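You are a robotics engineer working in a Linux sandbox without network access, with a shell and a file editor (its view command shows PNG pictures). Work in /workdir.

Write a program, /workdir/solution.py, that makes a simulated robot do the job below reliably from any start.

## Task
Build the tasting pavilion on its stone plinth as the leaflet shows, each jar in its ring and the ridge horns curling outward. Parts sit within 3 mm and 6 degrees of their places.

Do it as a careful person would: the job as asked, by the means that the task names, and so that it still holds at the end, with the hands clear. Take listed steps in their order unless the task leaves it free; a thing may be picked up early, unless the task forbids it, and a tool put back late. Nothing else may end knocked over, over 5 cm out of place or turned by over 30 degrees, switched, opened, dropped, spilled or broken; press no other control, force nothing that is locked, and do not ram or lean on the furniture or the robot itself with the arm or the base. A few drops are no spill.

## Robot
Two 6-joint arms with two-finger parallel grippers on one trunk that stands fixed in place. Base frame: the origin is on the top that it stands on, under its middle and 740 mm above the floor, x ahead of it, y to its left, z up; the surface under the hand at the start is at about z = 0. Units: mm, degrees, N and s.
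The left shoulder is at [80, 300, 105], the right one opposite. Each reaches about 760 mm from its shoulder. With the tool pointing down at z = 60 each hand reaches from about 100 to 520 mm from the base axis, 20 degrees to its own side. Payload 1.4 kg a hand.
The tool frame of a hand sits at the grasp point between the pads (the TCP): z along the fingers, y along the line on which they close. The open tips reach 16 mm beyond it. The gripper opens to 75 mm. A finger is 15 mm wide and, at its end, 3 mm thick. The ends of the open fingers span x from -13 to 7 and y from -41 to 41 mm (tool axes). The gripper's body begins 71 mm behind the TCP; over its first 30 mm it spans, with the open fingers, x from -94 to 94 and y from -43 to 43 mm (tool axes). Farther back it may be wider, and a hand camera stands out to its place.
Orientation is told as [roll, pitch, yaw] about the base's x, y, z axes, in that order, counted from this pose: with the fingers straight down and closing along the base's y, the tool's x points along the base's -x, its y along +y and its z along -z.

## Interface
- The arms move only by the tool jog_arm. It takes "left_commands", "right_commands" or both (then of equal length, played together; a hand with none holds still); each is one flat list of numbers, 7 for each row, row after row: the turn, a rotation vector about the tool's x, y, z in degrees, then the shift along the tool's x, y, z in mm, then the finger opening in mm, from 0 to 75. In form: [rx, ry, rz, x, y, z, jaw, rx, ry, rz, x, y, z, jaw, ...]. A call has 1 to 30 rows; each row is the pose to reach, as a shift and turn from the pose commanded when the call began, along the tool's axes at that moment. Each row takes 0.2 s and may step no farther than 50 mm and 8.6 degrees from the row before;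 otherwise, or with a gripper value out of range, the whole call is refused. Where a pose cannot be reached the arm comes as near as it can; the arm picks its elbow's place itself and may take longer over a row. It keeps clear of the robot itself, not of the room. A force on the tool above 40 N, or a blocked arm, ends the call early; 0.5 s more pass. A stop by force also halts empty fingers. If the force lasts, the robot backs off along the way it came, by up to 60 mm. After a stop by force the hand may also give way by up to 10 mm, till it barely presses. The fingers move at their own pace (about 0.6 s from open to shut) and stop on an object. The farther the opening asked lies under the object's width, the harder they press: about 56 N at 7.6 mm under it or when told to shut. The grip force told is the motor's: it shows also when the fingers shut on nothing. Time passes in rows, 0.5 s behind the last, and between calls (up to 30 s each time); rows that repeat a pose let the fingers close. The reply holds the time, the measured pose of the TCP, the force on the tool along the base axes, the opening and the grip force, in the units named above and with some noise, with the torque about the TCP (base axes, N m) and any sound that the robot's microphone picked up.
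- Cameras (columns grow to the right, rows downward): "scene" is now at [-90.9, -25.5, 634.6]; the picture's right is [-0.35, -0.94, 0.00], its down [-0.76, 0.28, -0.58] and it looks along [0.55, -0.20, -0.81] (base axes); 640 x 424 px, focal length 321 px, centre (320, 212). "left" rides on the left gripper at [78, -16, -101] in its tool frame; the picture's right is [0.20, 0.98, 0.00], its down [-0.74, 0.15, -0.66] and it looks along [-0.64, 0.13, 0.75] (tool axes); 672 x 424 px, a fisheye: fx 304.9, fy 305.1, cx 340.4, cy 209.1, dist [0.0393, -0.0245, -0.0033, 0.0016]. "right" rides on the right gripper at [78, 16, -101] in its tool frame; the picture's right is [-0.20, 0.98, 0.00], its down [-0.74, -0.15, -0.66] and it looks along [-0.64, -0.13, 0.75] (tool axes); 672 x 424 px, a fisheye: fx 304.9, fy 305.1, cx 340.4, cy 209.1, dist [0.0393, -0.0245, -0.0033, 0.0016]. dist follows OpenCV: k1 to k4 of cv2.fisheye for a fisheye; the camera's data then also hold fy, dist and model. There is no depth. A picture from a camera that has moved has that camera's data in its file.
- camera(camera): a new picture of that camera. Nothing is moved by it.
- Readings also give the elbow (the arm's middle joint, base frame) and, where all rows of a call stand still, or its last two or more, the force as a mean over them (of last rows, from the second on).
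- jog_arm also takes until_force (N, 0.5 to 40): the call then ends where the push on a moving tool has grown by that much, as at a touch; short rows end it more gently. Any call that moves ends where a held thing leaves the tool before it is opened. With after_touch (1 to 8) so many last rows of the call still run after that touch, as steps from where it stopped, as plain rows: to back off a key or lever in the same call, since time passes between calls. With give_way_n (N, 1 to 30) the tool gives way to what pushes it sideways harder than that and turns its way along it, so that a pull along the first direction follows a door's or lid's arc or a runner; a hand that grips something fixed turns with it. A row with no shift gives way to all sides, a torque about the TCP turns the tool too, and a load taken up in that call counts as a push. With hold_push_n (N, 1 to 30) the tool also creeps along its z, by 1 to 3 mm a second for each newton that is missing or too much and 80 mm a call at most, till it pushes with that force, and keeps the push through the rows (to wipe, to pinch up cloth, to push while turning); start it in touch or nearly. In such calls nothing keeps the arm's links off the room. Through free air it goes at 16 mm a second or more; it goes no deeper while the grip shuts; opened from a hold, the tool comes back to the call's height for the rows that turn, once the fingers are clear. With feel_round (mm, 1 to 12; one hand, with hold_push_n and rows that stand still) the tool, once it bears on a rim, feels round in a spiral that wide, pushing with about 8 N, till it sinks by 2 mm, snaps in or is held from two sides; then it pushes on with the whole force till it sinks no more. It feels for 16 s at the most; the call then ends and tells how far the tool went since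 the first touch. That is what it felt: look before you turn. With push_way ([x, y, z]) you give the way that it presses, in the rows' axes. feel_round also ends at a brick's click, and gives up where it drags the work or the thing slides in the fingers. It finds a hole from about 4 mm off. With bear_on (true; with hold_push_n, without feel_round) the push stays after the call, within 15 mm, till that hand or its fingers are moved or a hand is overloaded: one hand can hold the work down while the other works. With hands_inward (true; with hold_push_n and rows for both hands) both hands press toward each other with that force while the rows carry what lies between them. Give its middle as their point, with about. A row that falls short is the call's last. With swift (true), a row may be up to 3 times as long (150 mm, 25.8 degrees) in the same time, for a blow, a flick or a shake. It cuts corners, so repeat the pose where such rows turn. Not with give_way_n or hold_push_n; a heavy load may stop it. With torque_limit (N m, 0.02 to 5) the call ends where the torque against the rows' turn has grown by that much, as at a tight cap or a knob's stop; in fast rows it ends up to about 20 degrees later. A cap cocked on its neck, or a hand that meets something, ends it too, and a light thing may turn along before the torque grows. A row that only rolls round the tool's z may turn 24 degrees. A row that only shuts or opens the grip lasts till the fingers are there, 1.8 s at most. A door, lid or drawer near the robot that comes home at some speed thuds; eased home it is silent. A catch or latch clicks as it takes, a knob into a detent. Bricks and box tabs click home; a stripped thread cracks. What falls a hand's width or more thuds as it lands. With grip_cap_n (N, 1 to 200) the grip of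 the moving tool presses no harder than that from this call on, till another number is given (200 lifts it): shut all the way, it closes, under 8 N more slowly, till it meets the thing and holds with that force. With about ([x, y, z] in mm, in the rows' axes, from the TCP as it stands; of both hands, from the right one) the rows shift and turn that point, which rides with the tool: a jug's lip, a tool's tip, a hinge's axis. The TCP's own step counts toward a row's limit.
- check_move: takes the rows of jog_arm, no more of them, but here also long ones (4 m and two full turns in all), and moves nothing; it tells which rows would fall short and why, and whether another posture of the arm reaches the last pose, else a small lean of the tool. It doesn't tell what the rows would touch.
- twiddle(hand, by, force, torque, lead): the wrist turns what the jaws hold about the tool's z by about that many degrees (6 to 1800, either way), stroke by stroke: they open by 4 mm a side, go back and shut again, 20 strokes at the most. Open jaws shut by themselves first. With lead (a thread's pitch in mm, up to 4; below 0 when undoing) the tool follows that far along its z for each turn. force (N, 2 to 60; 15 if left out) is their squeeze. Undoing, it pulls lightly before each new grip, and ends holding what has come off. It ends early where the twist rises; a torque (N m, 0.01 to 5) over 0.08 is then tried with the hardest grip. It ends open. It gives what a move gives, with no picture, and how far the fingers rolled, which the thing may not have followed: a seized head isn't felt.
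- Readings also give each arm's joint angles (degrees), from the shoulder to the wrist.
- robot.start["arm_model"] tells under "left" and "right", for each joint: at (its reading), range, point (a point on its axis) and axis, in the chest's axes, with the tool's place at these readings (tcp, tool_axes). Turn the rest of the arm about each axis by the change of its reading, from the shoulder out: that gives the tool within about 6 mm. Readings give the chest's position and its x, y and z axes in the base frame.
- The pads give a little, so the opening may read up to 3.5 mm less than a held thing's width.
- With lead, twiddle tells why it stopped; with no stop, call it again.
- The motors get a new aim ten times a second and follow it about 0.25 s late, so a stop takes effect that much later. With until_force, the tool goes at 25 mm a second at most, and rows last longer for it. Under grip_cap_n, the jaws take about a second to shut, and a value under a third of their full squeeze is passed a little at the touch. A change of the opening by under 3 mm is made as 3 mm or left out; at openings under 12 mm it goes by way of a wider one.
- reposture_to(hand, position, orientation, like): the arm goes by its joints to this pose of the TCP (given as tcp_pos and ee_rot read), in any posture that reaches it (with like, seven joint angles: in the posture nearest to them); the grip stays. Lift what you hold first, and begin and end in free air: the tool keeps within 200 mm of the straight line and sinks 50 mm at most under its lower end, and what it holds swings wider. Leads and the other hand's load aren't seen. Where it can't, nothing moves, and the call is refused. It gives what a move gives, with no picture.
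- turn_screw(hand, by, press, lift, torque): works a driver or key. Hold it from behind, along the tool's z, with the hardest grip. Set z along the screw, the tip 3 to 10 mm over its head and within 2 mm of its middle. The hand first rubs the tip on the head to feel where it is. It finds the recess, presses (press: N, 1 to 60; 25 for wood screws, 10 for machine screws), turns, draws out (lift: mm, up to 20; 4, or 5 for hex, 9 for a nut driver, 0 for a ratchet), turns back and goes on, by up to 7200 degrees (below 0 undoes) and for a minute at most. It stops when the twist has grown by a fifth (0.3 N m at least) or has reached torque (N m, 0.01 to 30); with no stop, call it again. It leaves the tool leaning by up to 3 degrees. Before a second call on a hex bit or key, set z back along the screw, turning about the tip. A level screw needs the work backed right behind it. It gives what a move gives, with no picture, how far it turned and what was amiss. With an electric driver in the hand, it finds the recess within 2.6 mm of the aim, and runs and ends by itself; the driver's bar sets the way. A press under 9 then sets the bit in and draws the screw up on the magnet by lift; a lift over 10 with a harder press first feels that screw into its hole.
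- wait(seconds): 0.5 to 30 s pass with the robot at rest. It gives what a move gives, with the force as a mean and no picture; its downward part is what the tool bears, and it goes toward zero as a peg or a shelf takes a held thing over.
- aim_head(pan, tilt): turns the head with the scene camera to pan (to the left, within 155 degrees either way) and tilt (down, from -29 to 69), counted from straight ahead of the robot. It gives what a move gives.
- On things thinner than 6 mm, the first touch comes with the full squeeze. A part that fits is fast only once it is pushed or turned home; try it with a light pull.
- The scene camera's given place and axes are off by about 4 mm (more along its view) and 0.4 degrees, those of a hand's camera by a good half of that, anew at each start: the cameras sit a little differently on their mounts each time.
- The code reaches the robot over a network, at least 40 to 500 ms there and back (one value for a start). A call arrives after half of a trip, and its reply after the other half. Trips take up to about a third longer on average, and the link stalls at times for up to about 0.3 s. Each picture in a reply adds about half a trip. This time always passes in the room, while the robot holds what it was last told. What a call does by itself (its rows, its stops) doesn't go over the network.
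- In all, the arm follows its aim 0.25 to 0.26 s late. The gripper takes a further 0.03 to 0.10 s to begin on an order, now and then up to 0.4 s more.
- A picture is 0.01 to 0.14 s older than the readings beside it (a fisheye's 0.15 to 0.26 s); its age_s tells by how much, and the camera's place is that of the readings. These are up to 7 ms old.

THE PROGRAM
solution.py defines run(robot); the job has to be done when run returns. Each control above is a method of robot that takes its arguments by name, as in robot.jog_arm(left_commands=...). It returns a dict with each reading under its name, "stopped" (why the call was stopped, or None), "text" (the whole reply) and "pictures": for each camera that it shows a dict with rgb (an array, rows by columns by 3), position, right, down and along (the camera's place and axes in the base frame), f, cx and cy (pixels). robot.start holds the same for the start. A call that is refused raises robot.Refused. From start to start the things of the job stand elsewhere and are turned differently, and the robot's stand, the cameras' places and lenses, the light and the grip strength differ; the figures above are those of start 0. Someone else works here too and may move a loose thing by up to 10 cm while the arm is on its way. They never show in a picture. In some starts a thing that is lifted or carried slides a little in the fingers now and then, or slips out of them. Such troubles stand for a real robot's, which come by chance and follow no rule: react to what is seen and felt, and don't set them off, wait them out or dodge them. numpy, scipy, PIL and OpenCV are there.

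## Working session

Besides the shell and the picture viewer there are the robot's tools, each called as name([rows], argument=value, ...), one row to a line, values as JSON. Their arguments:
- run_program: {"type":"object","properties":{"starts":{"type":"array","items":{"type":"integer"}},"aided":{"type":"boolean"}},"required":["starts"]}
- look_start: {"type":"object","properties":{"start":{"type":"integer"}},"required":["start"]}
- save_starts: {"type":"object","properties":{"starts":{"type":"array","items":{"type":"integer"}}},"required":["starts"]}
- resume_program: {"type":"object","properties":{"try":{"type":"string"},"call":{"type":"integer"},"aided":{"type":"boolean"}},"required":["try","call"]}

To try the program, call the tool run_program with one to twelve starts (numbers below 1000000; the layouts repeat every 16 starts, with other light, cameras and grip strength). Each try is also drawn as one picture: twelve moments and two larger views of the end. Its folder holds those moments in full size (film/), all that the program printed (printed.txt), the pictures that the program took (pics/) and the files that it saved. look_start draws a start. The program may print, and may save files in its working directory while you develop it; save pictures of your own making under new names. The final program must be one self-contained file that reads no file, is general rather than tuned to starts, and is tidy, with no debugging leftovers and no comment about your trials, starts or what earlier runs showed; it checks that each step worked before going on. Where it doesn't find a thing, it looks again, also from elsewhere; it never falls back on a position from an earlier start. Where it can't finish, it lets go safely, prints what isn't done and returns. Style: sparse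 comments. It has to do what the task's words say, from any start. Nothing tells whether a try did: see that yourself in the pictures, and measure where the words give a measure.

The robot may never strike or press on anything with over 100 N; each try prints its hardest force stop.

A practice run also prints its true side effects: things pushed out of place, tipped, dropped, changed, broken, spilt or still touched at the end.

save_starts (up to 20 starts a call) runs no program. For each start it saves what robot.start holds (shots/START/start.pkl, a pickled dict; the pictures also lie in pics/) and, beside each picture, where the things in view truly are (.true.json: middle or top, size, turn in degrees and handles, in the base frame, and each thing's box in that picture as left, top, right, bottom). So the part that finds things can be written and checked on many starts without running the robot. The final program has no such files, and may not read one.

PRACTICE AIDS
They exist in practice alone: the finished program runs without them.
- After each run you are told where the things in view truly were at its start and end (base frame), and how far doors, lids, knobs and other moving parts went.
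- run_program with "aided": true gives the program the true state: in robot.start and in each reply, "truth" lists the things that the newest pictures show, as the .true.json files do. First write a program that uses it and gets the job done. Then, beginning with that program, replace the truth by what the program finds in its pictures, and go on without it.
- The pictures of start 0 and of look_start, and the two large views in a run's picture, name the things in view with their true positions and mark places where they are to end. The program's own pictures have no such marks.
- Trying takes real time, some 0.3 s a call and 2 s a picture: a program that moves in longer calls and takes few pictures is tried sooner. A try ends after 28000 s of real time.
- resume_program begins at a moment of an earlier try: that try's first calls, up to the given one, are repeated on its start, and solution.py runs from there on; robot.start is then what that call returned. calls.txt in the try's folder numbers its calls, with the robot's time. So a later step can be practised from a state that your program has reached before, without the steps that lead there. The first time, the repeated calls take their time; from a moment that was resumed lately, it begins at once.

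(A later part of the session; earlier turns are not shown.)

```bash
cd /workdir && cat src/c_robot.py dev/rec.py dev/full.py dev/resume.py dev/core.py dev/t2.py dev/t3.py
```

```text
# ---------------------------------------------------------------- robot model

LIMITS = np.array([[-148, 173], [-88, 118], [2, 175], [-88, 88], [2, 178], [-118, 118]], float)
MOUNTS = {'right': motion([78.4, 16, -100.9, -29.53, -36.3, 96.8]),
          'left': motion([77.1, -17, -100.4, -34.35, -27.99, 74.7])}
FINGER = np.array([[(-68.8, 3.2, -56.6), (6.4, 3.2, -54), (6.4, 24.7, -54), (-68.8, 5.2, -56.6)],
                   [(-30.8, 1, -14), (6.2, 1, -12.7), (6.2, 7.5, -12.7), (-30.8, 3, -14)],
                   [(-6.3, -.4, 13.6), (6.1, -.4, 14), (6.1, 2.9, 14), (-6.3, 1.6, 13.6)]])
FINGERS = {1: Shape([Loft('dark', FINGER, plain=(0,))], 1.5),
           -1: Shape([Loft('dark', (FINGER * [1, -1, 1])[:, ::-1], plain=(0,))], 1.5)}
PALM = Shape([Loft('dark', [rect(112, 100, z, -44) for z in (-100, -50)])], 30)


def beads(a, b, radius, gap):
    """Spheres (x, y, z, radius) strung from a to b."""
    count = int(np.ceil(norm(np.subtract(a, b)) / gap)) + 1
    return np.c_[np.linspace(a, b, count), np.broadcast_to(np.linspace(*np.resize(radius, 2), count), count)]


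def finger_beads():
    outline = [(7, 3, -54), (7, 1, 15), (-7, 1, 15), (-28, 1.5, -5), (-45, 3, -24), (-63, 4, -39), (-80, 5, -47), (-96, 6, -52)]
    lines = list(zip(outline, outline[1:]))
    lines += [((7, 3, 15), (7, 8, -12)), ((7, 8, -12), (7, 25, -54)), ((-3, 3, 15), (-12, 6, -12)),
              ((-12, 6, -12), (-25, 17, -54)), ((-28, 3, -12), (-55, 10, -54)), ((-3, 1, 15), (-35, 3, -54))]
    return np.vstack([beads(a, b, 0, 6) for a, b in lines])


def hand_beads(side):
    rails = [beads((x, -33, z), (x, 33, z), 14, 14) for x in range(-87, 0, 14) for z in (-72, -86)]
    return np.vstack(rails + [beads((-85, -30, -101), (-85, 30, -101), 14, 15),
                              beads((-44, 0, -100), (-44, 0, -166), 35, 18),
                              beads((-15, 0, -121), (70, -8 * side, -121), 14, 12),
                              beads((87, -16 * side, -110), (91, -16 * side, -116), 21, 10)])


FINGER_BEADS = finger_beads()
LINK_BEADS = [beads((0, 0, 20), (18, 0, 105), (40, 50), 25),
              np.vstack([beads((0, 0, 40), (0, 0, 200), 38, 25), beads((0, 0, 225), (0, 0, 264), 60, 40)]),
              np.vstack([beads((0, 0, 15), (60, 0, 60), 60, 40), beads((60, 0, 60), (245, 0, 60), 42, 30)]),
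              np.vstack([beads((45, 0, -74), (80, 0, -74), 37, 18), beads((30, 0, -15), (60, 0, -40), 36, 20)]),
              beads((0, 0, 0), (0, 0, -20), 36, 20)]
MAST = np.vstack([beads((0, 0, 15), (0, 0, 65), 58, 25), beads((0, 0, 90), (-170, 0, 620), 32, 30)])


class Filter:
    """Covariance of all estimated errors. Each member owns a slot and takes its corrections."""

    def __init__(self):
        self.P, self.members = np.zeros((0, 0)), []

    def add(self, member, cov):
        member.filter, member.slot = self, slice(len(self.P), len(self.P) + len(cov))
        self.P = block_diag(self.P, cov)
        self.members.append(member)

    def forget(self, slot, cov, keep=0.):
        self.P[slot] *= keep
        self.P[:, slot] *= keep
        self.P[slot, slot] += (1 - keep ** 2) * cov

    def widen(self, member, block):
        J = np.zeros((6, len(self.P)))
        J[:, member.slot] = block
        return J

    def update(self, A, S, seen, information):
        B = self.P @ A.T
        change = B @ np.linalg.solve(S, seen)
        self.P = self.P - B @ information @ np.linalg.solve(np.eye(6) + S @ information, B.T)
        self.P = (self.P + self.P.T) / 2
        for member in self.members:
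            member.correct(change[member.slot])


class Arm:
    """Joint angles q are the motors' own; `error` leads from them to where the arm truly is."""
    JOINTS, SAG, BASE, LENGTHS, TOOL, MOUNT, LOCAL = (
        slice(0, 6), slice(6, 9), slice(9, 14), slice(14, 16), slice(16, 19), slice(19, 25), slice(25, 31))
    DOUBT = np.array([.8, .8, 1, 2, 2, 4, .1, .15, .4, 30, 30, 30, .35, .5, .5, .5, 1.5, 1, 1.5,
                      2, 2, 3.5, .3, .3, .3, .4, .4, .4, .15, .15, .15])

    def __init__(self, name, kalman):
        self.name, self.side = name, 1 if name == 'left' else -1
        self.error, self.limits = np.zeros(31), LIMITS.copy()
        if name == 'left':
            self.limits[0] = -LIMITS[0, ::-1]
        self.hand = hand_beads(self.side)
        self.hull = np.array([(x, y, z) for x, z in ((-95, -70), (-7, 15)) for y in (-2, 2)] + [(100, 0, -105)])
        self.q = self.aim = self.held = None
        self.jaw = self.opening = 75.
        self.tints = []
        kalman.add(self, np.diag(self.DOUBT ** 2))
        self.passing = slice(self.slot.stop - 6, self.slot.stop)

    def correct(self, change):
        self.error = self.error + change

    def moved(self, q):
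        if self.q is not None:
            self.unsettle(np.exp(-abs(q - self.q).max() / 40))
        self.q = q

    def unsettle(self, keep=0.):
        """Forgets the part of the error that belongs to one posture or to a push on the hand."""
        self.error[self.LOCAL] *= keep
        self.filter.forget(self.passing, np.diag(self.DOUBT[self.LOCAL] ** 2), keep)

    def anchor(self):
        """Where the arm starts, the place of its tool is read about right."""
        A = adjoint(inv(self.pose())) @ self.jacobian()
        self.filter.update(A, A @ self.filter.P @ A.T + 5 * np.eye(6), np.zeros(6), np.diag([99., 99, 99, 0, 0, 0]))

    def strain(self):
        """A wrist that is pushed gives way more than its motors tell."""
        self.filter.P[self.passing, self.passing] += np.diag((4 * self.DOUBT[self.LOCAL]) ** 2)

    def chain(self, q, base=np.zeros(5), lengths=np.zeros(2)):
        q, b, l = (np.moveaxis(np.asarray(v, float), -1, 0) for v in (q, base, lengths))
        column = shift(60 + b[0], 300 * self.side + b[1], b[2]) @ turn(X, b[3]) @ turn(Y, b[4]) @ turn(Z, q[0])
        upper = column @ shift(20, 0, 105) @ turn(Y, q[1])
        fore = upper @ shift(0, 0, 264 + l[0]) @ turn(Y, q[2] - 90)
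        wrist = fore @ shift(245 + l[1], 0, 60) @ turn(Y, q[3] - 90)
        neck = wrist @ shift(0, 0, -74) @ turn(X, 90 - q[4])
        return [column, upper, fore, wrist, neck, neck @ turn(Z, -q[5]) @ shift(-44, 0, -166.3) @ DOWN]

    def links(self, q, error=None):
        e = self.error if error is None else error
        column, upper, fore, wrist, neck, tool = self.chain(q)
        weights = ((place_of(upper) + place_of(fore)) / 2, (place_of(fore) + place_of(wrist)) / 2,
                   place_of(wrist), place_of(wrist @ shift(60, 0, -74)), place_of(tool @ shift(-40, 0, -110)))
        loads = list(zip(weights, (.015, .01, .004, .004, .008)))
        torque = np.stack([sum(w * ((p - place_of(joint)) * column[..., :3, 0]).sum(-1) for p, w in loads[k:])
                           for k, joint in enumerate((upper, fore, wrist))], -1)
        q = q + e[..., self.JOINTS]
        q[..., 1:4] += torque * e[..., self.SAG]
        out = self.chain(q, e[..., self.BASE], e[..., self.LENGTHS])
        out[5] = out[5] @ shift(*np.moveaxis(e[..., self.TOOL], -1, 0)) @ motion(e[..., self.LOCAL])
        return out

    def pose(self, q=None, error=None):
        return self.links(self.q if q is None else q, error)[5]

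    def eye(self, q=None, error=None):
        e = self.error if error is None else error
        return self.pose(q, e) @ MOUNTS[self.name] @ motion(e[..., self.MOUNT])

    def jacobian(self, which=None, q=None):
        T = (which or self.pose)(q, self.error + np.vstack([np.zeros(31), np.eye(31) * .001]))
        return self.filter.widen(self, amount(T[1:] @ inv(T[0])).T / .001)

    def doubt(self, q, body):
        """How little is known of where the tool is beside the body."""
        A = adjoint(inv(self.pose(q))) @ (self.jacobian(q=q) - body.jacobian())
        return np.sqrt(np.diag(A @ self.filter.P @ A.T) @ [1, 1, 1, 4, 4, 4])

    def angles(self, T, offsets=0.):
        """Joint angles at which the pose reads T, and the degrees left to the nearest limit."""
        z = T[..., :3, 2]
        w = place_of(T) - 44 * T[..., :3, 0] - 166.3 * z - [60, 300 * self.side, 105]
        swing = np.arctan2(w[..., 1], w[..., 0])
        c, s = np.cos(swing), np.sin(swing)
        pitch = np.arctan2(-z[..., 0] * c - z[..., 1] * s, -z[..., 2])
        lean = np.arcsin(np.clip(z[..., 1] * c - z[..., 0] * s, -1, 1))
        r, h = np.hypot(w[..., 0], w[..., 1]) - 20 + 74 * np.sin(pitch), w[..., 2] + 74 * np.cos(pitch)
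        fore = np.hypot(245, 60)
        bend = np.arccos(np.clip((r * r + h * h - 264 ** 2 - fore ** 2) / (2 * 264 * fore), -1, 1))
        shoulder = np.arctan2(r, h) - np.arctan2(fore * np.sin(bend), 264 + fore * np.cos(bend))
        elbow = bend + np.arctan2(60, 245)
        rest = inv(turn(Z, np.degrees(swing)) @ turn(Y, np.degrees(pitch)) @ turn(X, np.degrees(lean))) @ T @ DOWN
        q = np.degrees(np.stack([swing, shoulder, elbow, np.pi + pitch - shoulder - elbow, np.pi / 2 - lean,
                                 -np.arctan2(rest[..., 1, 0], rest[..., 0, 0])], -1)) - offsets
        room = np.minimum(q - self.limits[:, 0], self.limits[:, 1] - q).min(-1)
        singular = [np.degrees(bend) - 14, 70 - abs(np.degrees(lean)), (np.hypot(w[..., 0], w[..., 1]) - 45) / 3]
        return q, np.min([room, *singular], 0)

    def solve(self, goal, rounds=2):
        """Joint angles at which the tool truly is at the goal."""
        q, room = self.angles(goal, self.error[self.JOINTS])
        for _ in range(rounds):
            q, room = self.angles(self.chain(q)[5] @ inv(self.pose(q)) @ goal)
        return q, room

    def gripper(self, opening):
        fingers = [(FINGER_BEADS + [0, opening / 2, 0, 0]) * [1, s, 1, 1] for s in (1, -1)]
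        return np.vstack(fingers + [self.hand])

    def spheres(self, q=None, opening=None):
        groups = LINK_BEADS + [self.gripper(self.jaw if opening is None else opening)]
        return [(carry(T, g[:, :3]), g[:, 3]) for T, g in zip(self.links(self.q if q is None else q), groups)]


class Head:
    DOUBT = np.array([4, 4, 7, .5, .5, .5])

    def __init__(self, kalman):
        self.name, self.given, self.error, self.tints = 'scene', SAME, np.zeros(6), []
        kalman.add(self, np.diag(self.DOUBT ** 2))

    def correct(self, change):
        self.error = self.error + change

    def eye(self):
        return self.given @ motion(self.error)

    def jacobian(self, which=None):
        return self.filter.widen(self, adjoint(self.eye()))


class Body:
    """A thing on the table, on another body or in a hand."""

    def __init__(self, kind, kalman):
        self.kind, self.shape = kind, SHAPES[kind]
        self.parent = self.local = self.grip = None
        self.depth = RACKED[kind][1] if kind in RACKED else 12
        kalman.add(self, np.zeros((6, 6)))

    def put(self, parent, local, sd, about=None):
        """Sets the pose within the parent; sd is given in the parent's frame `about`."""
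        self.parent, self.local, self.looks = parent, local, 0
        about = shift(*place_of(local)) if about is None else about
        self.filter.forget(self.slot, spread(np.array(sd), inv(local) @ about))

    def nudge(self):
        """Covariance of a push on the table, a wobble in a seat or a slide in the fingers."""
        about = SAME if isinstance(self.parent, Arm) else shift(*place_of(self.local))
        sd = [5, 5, 0, 0, 0, max(4, 250 / self.shape.radius)] if self.parent is None else [1.5, 1.5, 3, 3, 3, 3]
        if isinstance(self.parent, Arm):
            sd = [5, 1.5, 5, 8, 9, 3] if self.kind == 'horn' else [5, .3, 5, .5, 9, .5]
        return spread(np.array(sd), inv(self.local) @ about)

    def correct(self, change):
        if self.local is not None:
            self.local = self.local @ motion(change)

    def pose(self):
        return self.parent.pose() @ self.local if self.parent else self.local

    def jacobian(self):
        own = self.filter.widen(self, adjoint(self.pose()))
        return own + self.parent.jacobian() if self.parent else own

    def root(self):
        return self.parent.root() if isinstance(self.parent, Body) else self

    def seat(self):
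        if isinstance(self.parent, Body):
            return Seat(self.parent, self.local, self.depth)
        return Seat(None, self.pose(), 12)

    def known(self):
        return self.local is not None and (not isinstance(self.parent, Body) or self.parent.known())




# ---- dev only
import pickle, time, traceback, io, os
np.set_printoptions(precision=2, suppress=True, linewidth=190)
LOG = []
class Tap:
    def __init__(s, robot):
        s.r, s.start, s.Refused, s.n, s.truth, s.clock = robot, robot.start, robot.Refused, 0, robot.start.get('truth'), 0
    def __getattr__(s, name):
        def call(**kw):
            r = getattr(s.r, name)(**kw)
            s.n += 1
            s.clock = r.get('clock', s.clock)
            if name == 'camera': s.truth = r.get('truth')
            extra = [l for l in r['text'].split('\n') if not l.startswith(('left_', 'right_', 'chest', 'head', 'clock'))]
            if name == 'jog_arm' and (r.get('stopped') or any(w in r['text'] for w in ('sound', 'thud', 'short', 'heard'))): print('   NOTE', s.n, name, r['stopped'], extra)
            return r
        return call
def state(W):
    return dict(q=[a.q for a in W.arms], jaw=[a.jaw for a in W.arms], err=[a.error.copy() for a in W.arms], head=(W.head.given, W.head.error.copy()),
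                bodies=[(b.kind, b.pose() if b.known() else None, getattr(b.parent, 'kind', getattr(b.parent, 'name', None)), b.local) for b in W.bodies])
_picture = World.picture
def picture(W, source, picture=None):
    picture = picture or W.robot.camera(camera=source.name)['pictures'][source.name]
    v = _picture(W, source, picture)
    p = dict(picture); p['jpg'] = cv2.imencode('.jpg', p.pop('rgb'), [cv2.IMWRITE_JPEG_QUALITY, 95, cv2.IMWRITE_JPEG_SAMPLING_FACTOR, cv2.IMWRITE_JPEG_SAMPLING_FACTOR_444])[1]
    LOG.append(dict(n=W.robot.n, cam=source.name, pic=p, truth=W.robot.truth, pre=state(W)))
    return v
World.picture = picture
_look = World.look
def look(W, source, first=(), picture=None):
    v = _look(W, source, first, picture)
    LOG[-1]['post'] = state(W)
    print(f'    look {len(LOG)-1} n{W.robot.n} {source.name}', ' '.join(f"{b.kind[:4]}{'' if m.used else '!'}({m.size:.0f},{m.support:.2f},{m.colour:.2f},{m.surprise():.1f})" for b, m in v.matches.items() if b in first or (m.size > 20 and not m.used)))
    return v
World.look = look
def trace(cls, name, before=None, after=None):
    f = getattr(cls, name)
    def g(s, *a, **k):
        if before: before(s, *a, **k)
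        r = f(s, *a, **k)
        if after: after(s, r, *a, **k)
        return r
    setattr(cls, name, g)
def desc(h, b):
    return f"{h.arm.name[0]}{GRIPS[b.kind].index(h.grip) if h.grip in GRIPS[b.kind] else '*'}:{h.cost:.0f}{f'l{h.lean}' if h.lean else ''}@{place_of(h.seat.pose()).round()[:2]}" if h else '-'
def checkpoint(B, kind, goal):
    W = B.world; r = W.robot; reply = W.reply
    print(f'== {kind} n{r.n} t{r.clock:.0f} real{time.time() - T0:.0f}')
    W.robot = B.hands.robot = None; W.reply = None
    shapes = {id(v): ('s', k) for k, v in SHAPES.items()}
    shapes.update({id(v): ('c', k) for k, v in globals().items() if isinstance(v, type) and v.__module__ == __name__})
    class P(pickle.Pickler):
        def persistent_id(s, o): return shapes.get(id(o))
    try:
        with open(f'ck_{r.n}.pkl', 'wb') as f: P(f).dump((B, kind))
    except Exception as e: print('no checkpoint', e)
    W.robot = B.hands.robot = r; W.reply = reply
def unpickle(data):
    class U(pickle.Unpickler):
        def persistent_load(s, p): return SHAPES[p[1]] if p[0] == 's' else globals()[p[1]]
    return U(io.BytesIO(data)).load()
T0 = time.time()
trace(Builder, 'fill', checkpoint)
trace(Builder, 'choose', None, lambda s, r, *a: print('  route', ' '.join(desc(h, r[0]) for h in r[1])))
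trace(Builder, 'take', None, lambda s, r, body, hold: print('  took', body.kind, hold.arm.jaw, 'in hand', amount(inv(PADS) @ body.local @ hold.fold @ hold.grip.pose @ PADS)))
trace(Builder, 'doubt', None, lambda s, r, *a: print(f'    doubt {r:.2f}'))
trace(Builder, 'release', lambda s, body, hold: print('  release', np.array(s.offset(body, hold, 0)), s.world.reply[hold.arm.name + '_ft_force']),
      lambda s, r, body, hold: print('  put', body.kind, amount(inv(hold.seat.pose() @ hold.fold) @ body.pose())))
trace(World, 'find', None, lambda s, r, body, *a, **k: print('  find', body.kind, r and amount(body.pose())) if len(a) > 1 or not r else 0)
_offset = Builder.offset
def offset(body, hold, height):
    r = _offset(body, hold, height); print(f'      off h{height:.1f}: side {r[0]:.2f} up {r[1]:.2f}'); return r
Builder.offset = staticmethod(offset)
def dump():
    pickle.dump(LOG, open('log.pkl', 'wb'))


def run(robot):
    B = Builder(Tap(robot))
    try:
        B.prepare()
        B.build()
        print('DONE', B.world.robot.n, B.world.robot.clock, time.time() - T0)
    except Exception:
        print(traceback.format_exc())
    dump()


def run(robot):
    import base64, zlib
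    B, first = unpickle(zlib.decompress(base64.b85decode(CHECKPOINT)))
    B.world.robot = B.hands.robot = Tap(robot)
    B.world.robot.n = CALL
    for arm in B.world.arms:
        arm.hand, arm.hull = Arm(arm.name, Filter()).hand, Arm(arm.name, Filter()).hull
    try:
        for kind in STEPS[STEPS.index(first):]:
            for goal in goals(B.world, kind):
                if not any(b.kind == kind and B.sits(b, goal) for b in B.placed):
                    B.fill(kind, goal)
        for arm in B.world.arms:
            B.hands.park(arm)
        B.world.look(B.world.head)
        print('DONE', B.world.robot.n, B.world.robot.clock, time.time() - T0)
    except Exception:
        print(traceback.format_exc())
    dump()
import glob,pickle,json,time,sys
src=''.join(open(f).read() for f in sorted(glob.glob('/workdir/src/[a-z]_*.py')))
open('/workdir/dev/built.py','w').write(src)
from built import *
from mont import mont
np.set_printoptions(precision=2,suppress=True,linewidth=190)
def campose(p):
    T=shift(*p['position']);T[:3,:3]=Rotation.from_matrix(np.array([p['right'],p['down'],p['along']]).T).as_matrix();return T
def readpose(r,h):
    T=shift(*r[h+'_tcp_pos']);T[:3,:3]=Rotation.from_euler('xyz',r[h+'_ee_rot'],degrees=True).as_matrix();return T@DOWN
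NAMES={'teak post':'post','jam tasting jar':'red jar','choco tasting jar':'green jar','ridge horn':'horn','tasting sign':'sign','stone plinth':'plinth','parts holder':'rack'}
def truth(s):
    d={}
    for f in glob.glob(f'/workdir/shots/{s}/pics/*.true.json'):
        for t in json.load(open(f))['things']:d[(NAMES.get(t['name'],t['name']),tuple(t['centre']))]=t
    o=[(k,shift(*c[:2],t['foot_top_z'][0])@turn(Z,t['yaw']+90)@shift(y=6*(k=='horn'))) for (k,c),t in sorted(d.items())]
    P=[T for k,T in o if k=='post'];T=P[0].copy();T[:3,3]=np.mean([place_of(p) for p in P],0)
    return o+[('rack',T@shift(-25,0,-10))]
def overlay(view,items,scale=2,box=None,balls=False):
    im=cv2.resize(np.ascontiguousarray(view.rgb[...,::-1]).astype(np.uint8),None,fx=scale,fy=scale,interpolation=cv2.INTER_CUBIC)
    for k,(sh,T) in enumerate(items):
        i=view.visible(sh,T,view.blockers+items[:k]+items[k+1:])[0]
        for p in view.project(carry(T,sh.edge[i])):
            x,y=np.round((p+.5)*scale-.5).astype(int);im[y:y+1+(scale>3),x:x+1+(scale>3)]=[(0,255,0),(255,0,255),(255,255,0),(0,255,255)][k%4]
    if balls:
        for c,r in zip(*view.balls):
            u=view.project(c[None])[0];d=norm(c-place_of(view.pose))
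            if view.shows(u):cv2.circle(im,tuple(int(v) for v in u*scale),int(r/d*view.focal[0]*scale),(0,0,255),1)
    if view.fisheye:im=im[::-1,::-1]
    if box:im=im[box[1]*scale:box[3]*scale,box[0]*scale:box[2]*scale]
    return np.ascontiguousarray(im)
class R_:pass
def restore(e,which='pre',W=None):
    if W is None:
        r=R_();r.start=pickle.load(open('/workdir/shots/0/start.pkl','rb'));W=World(r)
    s=e.get(which,e['pre'])
    for a,q,j,er in zip(W.arms,s['q'],s['jaw'],s['err']):a.q,a.jaw,a.error=q,j,er.copy()
    W.head.given,W.head.error=s['head']
    for b,(k,T,p,l) in zip(W.bodies,s['bodies']):b.parent,b.local=None,T
    src={'scene':W.head,'right':W.arms[0],'left':W.arms[1]}[e['cam']]
    return W,View(e['pic'],src,W.arms)
def show(L,idx,out='../v/a.png',which='post',scale=1.4,cols=2,box=None):
    o=[]
    for i in idx:
        W,v=restore(L[i],which);im=overlay(v,W.shapes(),scale if not box else int(scale),box);cv2.putText(im,str(i),(5,20),0,.7,(0,255,255),2);o.append(im)
    mont(o,out,cols)
def load(run,s='*'):
    L=pickle.load(open(glob.glob(f'/workdir/runs/{run:03d}_start{s}/log.pkl')[0],'rb'))
    for e in L:
        if 'jpg' in e['pic']:e['pic']['rgb']=cv2.imdecode(e['pic']['jpg'],1)
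    return L
from core import *
import sys
L=load(int(sys.argv[1]),sys.argv[2])
idx=[int(a) for a in sys.argv[3:]]
o=[]
for i in idx:
    W,v=restore(L[i],'post');im=overlay(v,W.shapes(),2,(170,60,500,330) if v.fisheye else (250,40,580,310));cv2.putText(im,str(i),(5,20),0,.7,(0,255,255),2);o.append(im)
mont(o,'../v/a.png',2 if len(o)<5 else 3)
from core import *
import sys
L=load(int(sys.argv[1]),sys.argv[2])
last=None
for i,e in enumerate(L):
    s=e.get('post')
    if not s or not int(sys.argv[3])<=i<=int(sys.argv[4]):continue
    for k,T,p,l in s['bodies']:
        if p in('right','left'):
            c=FOLDS.get(k,2);best=min((amount(inv(PADS)@l@turn(Z,f*360/c)@g.pose@PADS) for g in GRIPS[k] for f in range(c)),key=lambda a:norm(a*[.3,1,.3,1,1,1]))
            print(i,e['cam'],k,best,'mount',s['err'][0][19:25],'loc',s['err'][0][25:])
```

```bash
cd /workdir && cat src/d_vision.py
```

```text
# ---------------------------------------------------------------- vision

# Each material lies along a line in (log red/green, log blue/green), counted from the table's tint:
# the line's ends, its width and the range of log brightness.
COLOURS = {'table': ((-.03, .02), (.02, -.01), .05, (-.7, .5)),
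           'stone': ((.05, 0), (.11, -.04), .06, (-1.6, -.3)),
           'sand': ((.11, -.12), (.17, -.24), .07, (-1.8, .5)),
           'paper': ((.08, -.06), (.12, -.12), .05, (-.6, .7)),
           'pine': ((.18, -.23), (.33, -.5), .065, (-1.5, .6)),
           'teak': ((.33, -.29), (.5, -.58), .075, (-2.2, .1)),
           'gold': ((.28, -.55), (.45, -1.2), .13, (-2, .3)),
           'tile': ((.56, -.24), (.76, -.35), .11, (-1.8, .2)),
           'red': ((.5, -.03), (1.1, -.1), .11, (-1.8, .3)),
           'green': ((-.25, -.14), (-.65, -.3), .11, (-1.8, .2)),
           'teal': ((-.65, -.1), (.11, -.12), .09, (-2, .6))}


def sample(image, u):
    u = np.asarray(u, np.float32)
    flat = u.reshape(-1, u.shape[-2], 2)
    out = cv2.remap(image, flat[..., 0], flat[..., 1], cv2.INTER_LINEAR, borderMode=cv2.BORDER_REPLICATE)
    return out.reshape(u.shape[:-1] + image.shape[2:])


class View:
    """One picture, with what the robot itself hides in it."""

    def __init__(self, picture, source, arms):
        self.source, self.fisheye = source, 'dist' in picture
        self.rgb = cv2.GaussianBlur(picture['rgb'].astype(np.float32), (0, 0), .5)
        self.focal = np.array([picture['f'], picture.get('fy', picture['f'])])
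        self.centre, self.dist = np.array([picture['cx'], picture['cy']]), picture.get('dist')
        self.postures, self.cache = [(arm, arm.q, arm.jaw) for arm in arms], {}
        self.locate()

    def locate(self):
        self.pose = self.source.eye()
        self.blockers, spheres = [], [(MAST[:, :3], MAST[:, 3] - 10)] if self.fisheye else []
        for arm, q, jaw in self.postures:
            T = arm.pose(q)
            self.blockers += [(FINGERS[s], T @ shift(y=s * jaw / 2)) for s in FINGERS] + [(PALM, T)]
            *links, (centres, radii) = arm.spheres(q, jaw)
            spheres += links[:3] if arm is self.source else links + [(centres[radii > 0], radii[radii > 0])]
        self.balls = np.vstack([c for c, _ in spheres]), np.concatenate([r for _, r in spheres])

    def pixels(self, P):
        if not self.fisheye:
            return P[..., :2] / np.maximum(P[..., 2:], 1) * self.focal + self.centre
        r = np.hypot(P[..., 0], P[..., 1]) + 1e-9
        angle = np.arctan2(r, P[..., 2])
        bent = np.minimum(angle, 1.3)
        bent = angle * np.polyval([*self.dist[::-1], 1], bent ** 2)
        return P[..., :2] * (bent / r)[..., None] * self.focal + self.centre

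    def project(self, points):
        return self.pixels(carry(inv(self.pose), points))

    def shows(self, u):
        inside = ((u > 3) & (u < np.array(self.rgb.shape[1::-1]) - 4)).all(-1)
        return inside & (norm(u - self.centre, axis=-1) < 322) if self.fisheye else inside

    def unhidden(self, points, blockers):
        eye = place_of(self.pose)
        ok = self.shows(self.project(points))
        centres, radii = self.balls[0] - eye, self.balls[1]
        depth = unit(points - eye) @ centres.T
        ok &= ~((depth > 0) & (depth < norm(points - eye, axis=1)[:, None])
                & ((centres ** 2).sum(1) - depth ** 2 < radii ** 2)).any(1)
        for shape, T in blockers:
            back = inv(T)
            ok[ok] = ~shape.hides(place_of(back @ self.pose), carry(back, points[ok]), .8)
        return ok

    def visible(self, shape, T, blockers):
        """Indices of the edge samples and of the skin samples that show."""
        eye = place_of(inv(T) @ self.pose)
        a, b = (((eye - shape.edge) * n).sum(1) > 0 for n in (shape.left, shape.right))
        edges = np.flatnonzero((a != b) | (shape.sharp & a))
        skin = np.flatnonzero((unit(eye - shape.skin) * shape.facing).sum(1) > .25)
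        ok = self.unhidden(carry(T, np.vstack([shape.edge[edges], shape.skin[skin]])), blockers + [(shape, T)])
        edges, skin = edges[ok[:len(edges)]], skin[ok[len(edges):]]
        return edges, (a != b)[edges], skin

    def slopes(self, T, points):
        """Pixels of a body's points and their change with each part of the body's small motion."""
        T = inv(self.pose) @ T
        u = self.pixels(carry(T @ motion(np.vstack([np.zeros(6), np.eye(6) * .01])), points))
        return u[0], (u[1:] - u[0]).transpose(1, 2, 0) / .01

    def edge_maps(self, blur):
        if 0 not in self.cache:
            smooth = cv2.GaussianBlur(self.rgb, (0, 0), .7)
            gx, gy = (cv2.Sobel(smooth, cv2.CV_32F, i, 1 - i, scale=1 / 8) for i in (1, 0))
            xx, yy, xy = (gx * gx).sum(2), (gy * gy).sum(2), (gx * gy).sum(2)
            strength, angle = (xx + yy) / (xx + yy + 30), np.arctan2(2 * xy, xx - yy)
            self.cache[0] = [strength * np.maximum(np.cos(angle - k * np.pi / 4), 0) ** 2 for k in range(8)]
        if blur not in self.cache:
            self.cache[blur] = np.array([cv2.GaussianBlur(m, (0, 0), blur) for m in self.cache[0]])
        return self.cache[blur]

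    def edge_offsets(self, u, normal, sigma):
        """How far along its normal each point lies from the edges near it, and how sure that is."""
        steps = np.arange(-np.ceil(2.5 * sigma) - 2, np.ceil(2.5 * sigma) + 2.1, .5)
        line, side = u[:, None] + steps[:, None] * normal[:, None], normal[:, None, ::-1] * [1.2, -1.2]
        profile = sum(sample(self.rgb, line + k * side) for k in (-1, 0, 1)) / 3
        g = norm(profile[:, 2:] - profile[:, :-2], axis=2)
        before, middle, after = g[:, :-2], g[:, 1:-1], g[:, 2:]
        peak = (middle >= before) & (middle > after) & (middle > 3.5)
        offset = steps[2:-2] + peak * .25 * (before - after) / np.minimum(before + after - 2 * middle, -1e-6)
        weight = peak * middle ** 2 / (middle ** 2 + 144) * np.exp(-offset ** 2 / (2 * sigma ** 2))
        total = weight.sum(1)
        return (weight * offset).sum(1) / (total + 1e-9), total / (total + .25)

    def colour_map(self, name):
        if 'shade' not in self.cache:
            light = np.log(self.rgb + 6)
            self.cache['shade'] = light @ np.float32([[1, 0, 1 / 3], [-1, -1, 1 / 3], [0, 1, 1 / 3]])
            table = np.mgrid[50:560:12, -600:260:12, 0:1].reshape(3, -1).T.astype(float)
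            table = table[self.unhidden(table, self.blockers)]
            if len(table) > 150:
                shade = sample(self.cache['shade'], self.project(table))
                shade = shade[(shade[:, 2] > np.median(shade[:, 2]) - .3) & (shade[:, 0] > -.4)]
                self.source.tints.append(np.median(shade[shade[:, 0] < np.percentile(shade[:, 0], 50)], 0))
            self.tint = np.median(self.source.tints or [(-.08, .02, 5.1)], 0)
        if name not in self.cache:
            start, end, width, (dark, bright) = COLOURS[name]
            shade = self.cache['shade'] - np.float32(self.tint + [*start, 0])
            line = np.float32(end) - np.float32(start)
            off = shade[..., :2] - (shade[..., :2] @ line / (line @ line)).clip(0, 1)[..., None] * line
            glare = shade[..., 2] - shade[..., 2].clip(dark, bright)
            self.cache[name] = 1 / (1 + ((off * off).sum(2) / width ** 2 + (glare / .15) ** 2) ** 3)
        return self.cache[name]


class Match:
    """Fits a shape, believed at the pose T with covariance S, to the edges in a view."""

    def __init__(self, view, shape, T, S, blockers):
        self.view, self.shape, self.T, self.S, self.blockers = view, shape, T, S, blockers
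        self.move, self.information = np.zeros(6), np.zeros((6, 6))
        self.support, self.colour, self.used = 0., 0., False
        self.refresh()

    def pose(self):
        return self.T @ motion(self.move)

    def refresh(self):
        self.edges, self.rim, skin = self.view.visible(self.shape, self.pose(), self.blockers)
        self.skin = skin[np.isin(self.shape.colour[skin], list(COLOURS))]
        self.size = self.outline()[3].sum() if len(self.edges) else 0.

    def outline(self):
        """Pixels, slopes, outward normals and weights (one per four pixels) of the visible edges."""
        shape, i, T = self.shape, self.edges, self.pose()
        u, slopes = self.view.slopes(T, shape.edge[i])
        along, outward = (np.einsum('ijk,ik->ij', slopes[..., :3], v[i])
                          for v in (shape.along, shape.left + shape.right))
        normal = unit(along[:, ::-1] * [1, -1])
        normal *= np.where((normal * outward).sum(1) < 0, -1, 1)[:, None]
        return u, slopes, normal, np.minimum(norm(along, axis=1) / 4, 1)

    def search(self):
        """Tries many poses where the belief is too vague to follow the nearest edges."""
        view, root, tries = self.view, np.linalg.cholesky(self.S), np.zeros((1, 6))
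        _, slopes, _, _ = self.outline()
        vague = np.sqrt(((slopes @ root) ** 2).sum((1, 2)).mean())
        scale, rounds = 1.3, 0
        while vague * scale > 1.2 and rounds < 6 and self.size > 5:
            u, slopes, normal, weight = self.outline()
            some = RANDOM.choice(len(u), 160, p=weight / weight.sum())
            tries = np.repeat(tries, 1500 // len(tries), 0)
            tries[1:] += RANDOM.normal(0, scale, (len(tries) - 1, 6))
            moves = tries @ root.T - self.move

            def lookup(u, slopes):
                at = np.rint(u + (moves @ slopes.reshape(-1, 6).T).reshape(len(moves), -1, 2)).astype(int)
                return at[..., 1].clip(0, view.rgb.shape[0] - 1), at[..., 0].clip(0, view.rgb.shape[1] - 1)

            blur = 3 if vague * scale > 10 else 1.5 if vague * scale > 3 else .7
            direction = np.rint(np.arctan2(normal[some, 1], normal[some, 0]) * 8 / np.pi).astype(int) % 8
            score = view.edge_maps(blur)[(direction, *lookup(u[some], slopes[some]))].mean(1) * (1 + blur / 3)
            skin = self.skin[:80]
            for name in set(self.shape.colour[skin]):
                points = self.shape.skin[skin[self.shape.colour[skin] == name]]
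                score += view.colour_map(name)[lookup(*view.slopes(self.pose(), points))].sum(1) / len(skin) * .5
            tries = tries[np.argsort((tries ** 2).sum(1) / 2 - 60 * score)[:25]]
            self.move, scale, rounds = root @ tries[0], scale * .5, rounds + 1
            if rounds % 2 == 0:
                self.refresh()

    def refine(self):
        prior = block_diag(np.linalg.inv(self.S), 1 / .3 ** 2)
        swell = 0.
        for k, sigma in enumerate((2.2, 1.6, 1.2, 1, .8, .8)):
            if k in (0, 3) and self.move.any():
                self.refresh()
            if self.size < 5:
                return
            u, slopes, normal, weight = self.outline()
            offset, sure = self.view.edge_offsets(u + normal * (swell * self.rim)[:, None], normal, sigma)
            J = np.c_[np.einsum('ij,ijk->ik', normal, slopes), self.rim]
            w = weight * sure / (.5 * sigma) ** 2 / (1 + self.size / 50)
            H = J.T @ (J * w[:, None])
            step = np.linalg.solve(H + prior, J.T @ (w * offset) - prior @ np.r_[self.move, swell])
            self.move, swell = self.move + step[:6], swell + step[6]
        self.information = H[:6, :6] - np.outer(H[6, :6], H[6, :6]) / (H[6, 6] + prior[6, 6])
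        weight = weight * np.where(self.rim, 1, .3)
        self.support = (weight * sure).sum() / weight.sum()
        names, u = self.shape.colour[self.skin], self.view.project(carry(self.pose(), self.shape.skin[self.skin]))
        seen = [sample(self.view.colour_map(name), u[names == name]) for name in set(names)]
        self.colour = np.concatenate(seen).mean() if len(names) > 3 else 1.

    def fit(self):
        if self.size > 5:
            self.search()
            self.refine()
        return self

    def surprise(self):
        return np.sqrt(self.move @ np.linalg.solve(self.S, self.move))

    def good(self):
        return self.size > 8 and self.support > .42 and self.colour > max(.25, 1.5 - 2 * self.support)


CELL = 3.
GRID = np.mgrid[-60:840:CELL, -840:540:CELL].transpose(1, 2, 0)


class Evidence:
    """What colours a set of views shows in level planes over the table, where nothing known covers it."""

    def __init__(self, views, blockers):
        self.views, self.masks, self.cache = views, [], {}
        for view in views:
            mask = np.zeros(view.rgb.shape[:2], np.uint8)
            cv2.circle(mask, view.centre.astype(int), 322 if view.fisheye else 999, 1, -1)
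            outlines = [carry(T, loft.points + (np.roll(loft.points, k, 0) - loft.points) / 2)
                        for shape, T in view.blockers + blockers for loft in shape.lofts for k in (0, 1)]
            outlines = [np.vstack(pair) for pair in zip(outlines[::2], outlines[1::2])]
            ball = np.vstack([np.eye(3), -np.eye(3), unit(np.array(list(itertools.product((-1, 1), repeat=3))))])
            for points in outlines + [c + r * 1.1 * ball for c, r in zip(*view.balls)]:
                points = carry(inv(view.pose), points)
                if points[:, 2].min() > 0:
                    cv2.fillConvexPoly(mask, cv2.convexHull(view.pixels(points).clip(-9999, 9999).astype(np.int32)), 0)
            self.masks.append(mask.astype(np.float32))

    def plane(self, name, z):
        """From -1 (surely another colour) over 0 (unseen) to 1."""
        if z not in self.cache:
            points = np.dstack([GRID, np.full(GRID.shape[:2], z)])
            pixels = [view.project(points) for view in self.views]
            self.cache[z] = [(u, sample(mask, u) * view.shows(u))
                             for u, mask, view in zip(pixels, self.masks, self.views)]
        if (name, z) not in self.cache:
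            total = sum(seen * (2 * sample(view.colour_map(name), u) - 1)
                        for view, (u, seen) in zip(self.views, self.cache[z]))
            self.cache[name, z] = total / np.maximum(sum(seen for _, seen in self.cache[z]), 1)
        return self.cache[name, z]

    def candidates(self, marks, period, allowed, count=4):
        """The likeliest places and turns of a pattern of marks (point, colour, weight) on the table."""
        points, names, weights = (np.array(column) for column in zip(*marks))
        level = 6 if points[:, 2].max() < 80 else 10
        planes = [self.plane(name, level * round(z / level)) for name, z in zip(names, points[:, 2])]
        reach = norm(points[:, :2], axis=1).max()
        pad = int(reach / CELL) + 2
        rows, cols = np.nonzero(allowed)
        r0, r1, c0, c1 = rows.min(), rows.max() + 1, cols.min(), cols.max() + 1
        padded = {id(p): np.pad(p, pad).astype(np.float32) for p in planes}
        yaws = np.arange(*period, min(15, 400 / reach))
        scores = np.zeros((len(yaws), r1 - r0, c1 - c0), np.float32)
        for score, yaw in zip(scores, yaws):
            cells = np.rint(carry(turn(Z, yaw), points)[:, :2] / CELL).astype(int) + pad
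            for (i, j), plane, weight in zip(cells, planes, weights):
                cv2.scaleAdd(padded[id(plane)][r0 + i:r1 + i, c0 + j:c1 + j], weight, score, score)
        best, which, out = np.where(allowed[r0:r1, c0:c1], scores.max(0), -1), scores.argmax(0), []
        for _ in range(count):
            i, j = np.unravel_index(best.argmax(), best.shape)
            out.append((best[i, j], shift(*GRID[r0 + i, c0 + j]) @ turn(Z, yaws[which[i, j]])))
            best[max(i - 4, 0):i + 5, max(j - 4, 0):j + 5] = -1
        return out


def pattern(pieces):
    """Marks for shapes that lie together on the table: their colours, and bare table all around."""
    inside = []
    for k, (shape, T) in enumerate(pieces):
        sky = shape.middle + 900 * T[2, :3]
        up = (shape.facing @ T[2, :3] > -.1) & ~shape.hides(sky, shape.skin + shape.facing, .5)
        for name in sorted(set(shape.colour) & set(COLOURS)):
            i = np.flatnonzero(up & (shape.colour == name))
            i = i[:max(8, 70 * len(i) // up.sum()) // (6 if k else 1)]
            inside += [(p, name) for p in carry(T, shape.skin[i] - 1.5 * shape.facing[i])]
    hull = ConvexHull(carry(pieces[0][1], pieces[0][0].corners)[:, :2])
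    corners = hull.points[hull.vertices]
    sides = np.roll(corners, -1, 0) - corners
    ends = np.cumsum(norm(sides, axis=1))
    marks = [(p, name, .7 / len(inside)) for p, name in inside]
    for s in (np.arange(36) + .5) / 36 * ends[-1]:
        i = np.searchsorted(ends, s)
        along = unit(sides[i])
        marks.append(((*(corners[i] + sides[i] - along * (ends[i] - s) + 7 * along[::-1] * [1, -1]), 0), 'table', .3 / 36))
    return marks


def leaflet_pattern():
    """The sheet's blank margin, with no paper beside it and bare table before it."""
    foot, top = SHAPES['leaflet'].corners[:2] * [1, 0, 1]
    marks = []
    for y in np.linspace(-200, 200, 15):
        marks += [(foot + (top - foot) * 10 / 265 + (0, y, 0), 'paper', 1), (foot + (-10, y, 0), 'table', 1)]
    for z, side in itertools.product(range(20, 240, 30), (-1, 1)):
        p = foot + (top - foot) * z / 265
        marks += [(p + (0, side * 204, 0), 'paper', 1), (p + (0, side * 220, 0), 'paper', -1)]
    return [(p, name, weight / len(marks)) for p, name, weight in marks]
```

```bash
cd /workdir && head -90 runs/014_start1/printed.txt | cut -c1-170; ls runs/014_start1
```

```text
    look 5 n10 right plin(922,0.71,0.93,1.1)
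    look 6 n12 right plin(901,0.68,0.91,2.3)
    look 7 n14 right plin(818,0.65,0.88,1.8)
    look 8 n16 right plin(972,0.71,0.90,1.4)
    look 9 n19 right rack(545,0.71,0.98,1.5)
    look 10 n22 right wide(381,0.72,0.93,2.1)
    look 11 n25 right plin(892,0.71,0.92,1.1)
    look 12 n30 left plin(835,0.72,0.91,1.6)
    look 13 n32 left rack(439,0.71,0.94,1.3)
    look 14 n34 left plin(663,0.70,0.96,1.0)
    look 15 n36 left rack(392,0.74,0.94,1.7)
    look 16 n39 left plin(737,0.70,0.92,1.1)
== red jar n41 t116 real88
    look 17 n42 scene 
  route r3:1@[ 461. -679.] r3:1@[ 323. -222.]
    look 18 n45 right red (91,0.73,0.93,1.5)
    look 19 n47 right red !(120,0.21,0.00,1.6)
the red jar is not where it was; trying again
    look 20 n48 right 
  find red jar [ 502.28 -738.24   -0.     -0.     -0.      0.53]
    look 21 n49 scene 
  route r4:2@[ 502. -738.] r4:1@[ 323. -223.]
    look 22 n50 right red (93,0.66,0.94,0.6)
    look 23 n52 right red (118,0.67,0.94,2.0)
    look 24 n54 right red (125,0.61,0.81,3.0)
    look 25 n59 right red (110,0.49,0.56,1.4)
  took red jar 42.5 in hand [-1.38 -0.13  0.14  0.03  0.65 -0.04]
  route - r*:0@[ 323. -223.]
    look 26 n61 right plin(309,0.66,0.99,0.6) red (111,0.55,0.46,1.4)
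    look 27 n63 right plin(758,0.66,0.90,1.3) red (108,0.44,0.64,2.1)
the red jar slid in the fingers; trying again
  route - r*:0@[ 323. -223.]
    look 28 n64 right plin(780,0.66,0.92,1.0) red (109,0.43,0.70,0.8)
    look 29 n66 right plin(770,0.66,0.92,2.8) red (109,0.48,0.61,1.2)
    look 30 n68 scene plin(226,0.79,0.89,0.5) red !(6,0.70,1.00,0.4)
    look 31 n69 right plin(768,0.66,0.93,2.9) red (109,0.47,0.65,0.5)
    doubt 0.40
      off h11.0: side 0.55 up 12.31
      off h11.0: side 0.75 up 11.17
      off h11.0: side 1.14 up 9.98
      off h11.0: side 1.86 up 12.53
      off h11.0: side 1.94 up 9.25
      off h0.0: side 7.04 up 5.07
      off h0.0: side 7.04 up 5.07
the red jar did not go in; trying again
  route - r*:0@[ 323. -224.]
    look 32 n77 right plin(770,0.66,0.94,1.5) red (109,0.49,0.63,0.7)
    look 33 n79 right plin(773,0.65,0.89,1.7) red (108,0.49,0.63,1.0)
the red jar slid in the fingers; trying again
  route - r*:0@[ 323. -224.]
    look 34 n80 right plin(771,0.65,0.92,0.9) red (86,0.50,0.65,1.0)
    look 35 n82 right plin(787,0.66,0.88,1.3) red (106,0.49,0.64,1.4)
    look 36 n84 scene plin(210,0.79,0.89,0.4) red !(8,0.57,1.00,0.8)
    look 37 n85 right plin(763,0.66,0.89,1.1) red (84,0.48,0.65,0.9)
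    look 38 n88 left plin(562,0.68,0.95,1.8) red (67,0.46,0.81,1.5)
      off h0.0: side 9.44 up 14.34
the red jar slid in the fingers; trying again
  route - r*:0@[ 323. -224.]
    look 39 n92 right plin(754,0.66,0.90,0.3) red (107,0.50,0.57,1.2)
the red jar slid in the fingers; trying again
  route - r*:0@[ 323. -224.]
    look 40 n93 right plin(761,0.65,0.90,0.6) red (107,0.51,0.64,0.2)
    look 41 n95 right plin(782,0.66,0.91,2.1) red (109,0.48,0.63,2.3)
    look 42 n97 scene plin(224,0.78,0.89,0.3) red !(6,0.68,1.00,0.4)
    look 43 n98 right plin(772,0.66,0.91,0.8) red (109,0.46,0.59,2.0)
    look 44 n101 left plin(567,0.68,0.92,1.7) red (65,0.46,0.76,0.9)
      off h0.0: side 8.72 up 11.30
the red jar slid in the fingers; trying again
  route - r*:0@[ 323. -224.]
    look 45 n105 right plin(760,0.67,0.90,0.8) red (106,0.51,0.64,0.9)
the red jar slid in the fingers; trying again
  route - r*:0@[ 323. -224.]
    look 46 n106 right plin(777,0.67,0.92,0.5) red (107,0.51,0.63,0.9)
    look 47 n108 right plin(778,0.66,0.92,1.4) red (109,0.46,0.61,1.2)
    look 48 n110 scene plin(225,0.79,0.89,0.3) red !(6,0.68,1.00,0.4)
    look 49 n111 right plin(765,0.65,0.90,3.2) red (106,0.51,0.60,1.0)
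    look 50 n114 left plin(556,0.68,0.94,1.4) red (67,0.47,0.72,2.7)
      off h11.0: side 2.21 up 13.58
      off h11.0: side 1.28 up 11.19
      off h11.0: side 1.45 up 10.81
      off h11.0: side 0.76 up 10.08
      off h11.0: side 0.16 up 11.11
      off h0.0: side 6.09 up 5.25
      off h0.0: side 6.09 up 5.25
the red jar did not go in; trying again
  route - r*:0@[ 323. -224.]
    look 51 n123 right plin(772,0.66,0.90,0.6) red (105,0.52,0.68,1.3)
    look 52 n125 right plin(776,0.65,0.92,2.7) red (104,0.53,0.62,1.2)
    look 53 n127 scene plin(213,0.79,0.90,0.3) red !(7,0.63,1.00,0.8)
    look 54 n128 right plin(762,0.67,0.93,3.0) red (104,0.52,0.69,1.4)
calls.txt
ck_41.pkl
film
film.png
log.pkl
pics
printed.txt
solution.py
```

```bash
cd /workdir/dev && python t2.py 14 1 23 24 25 27 29 38
```

```text
(no output)
```

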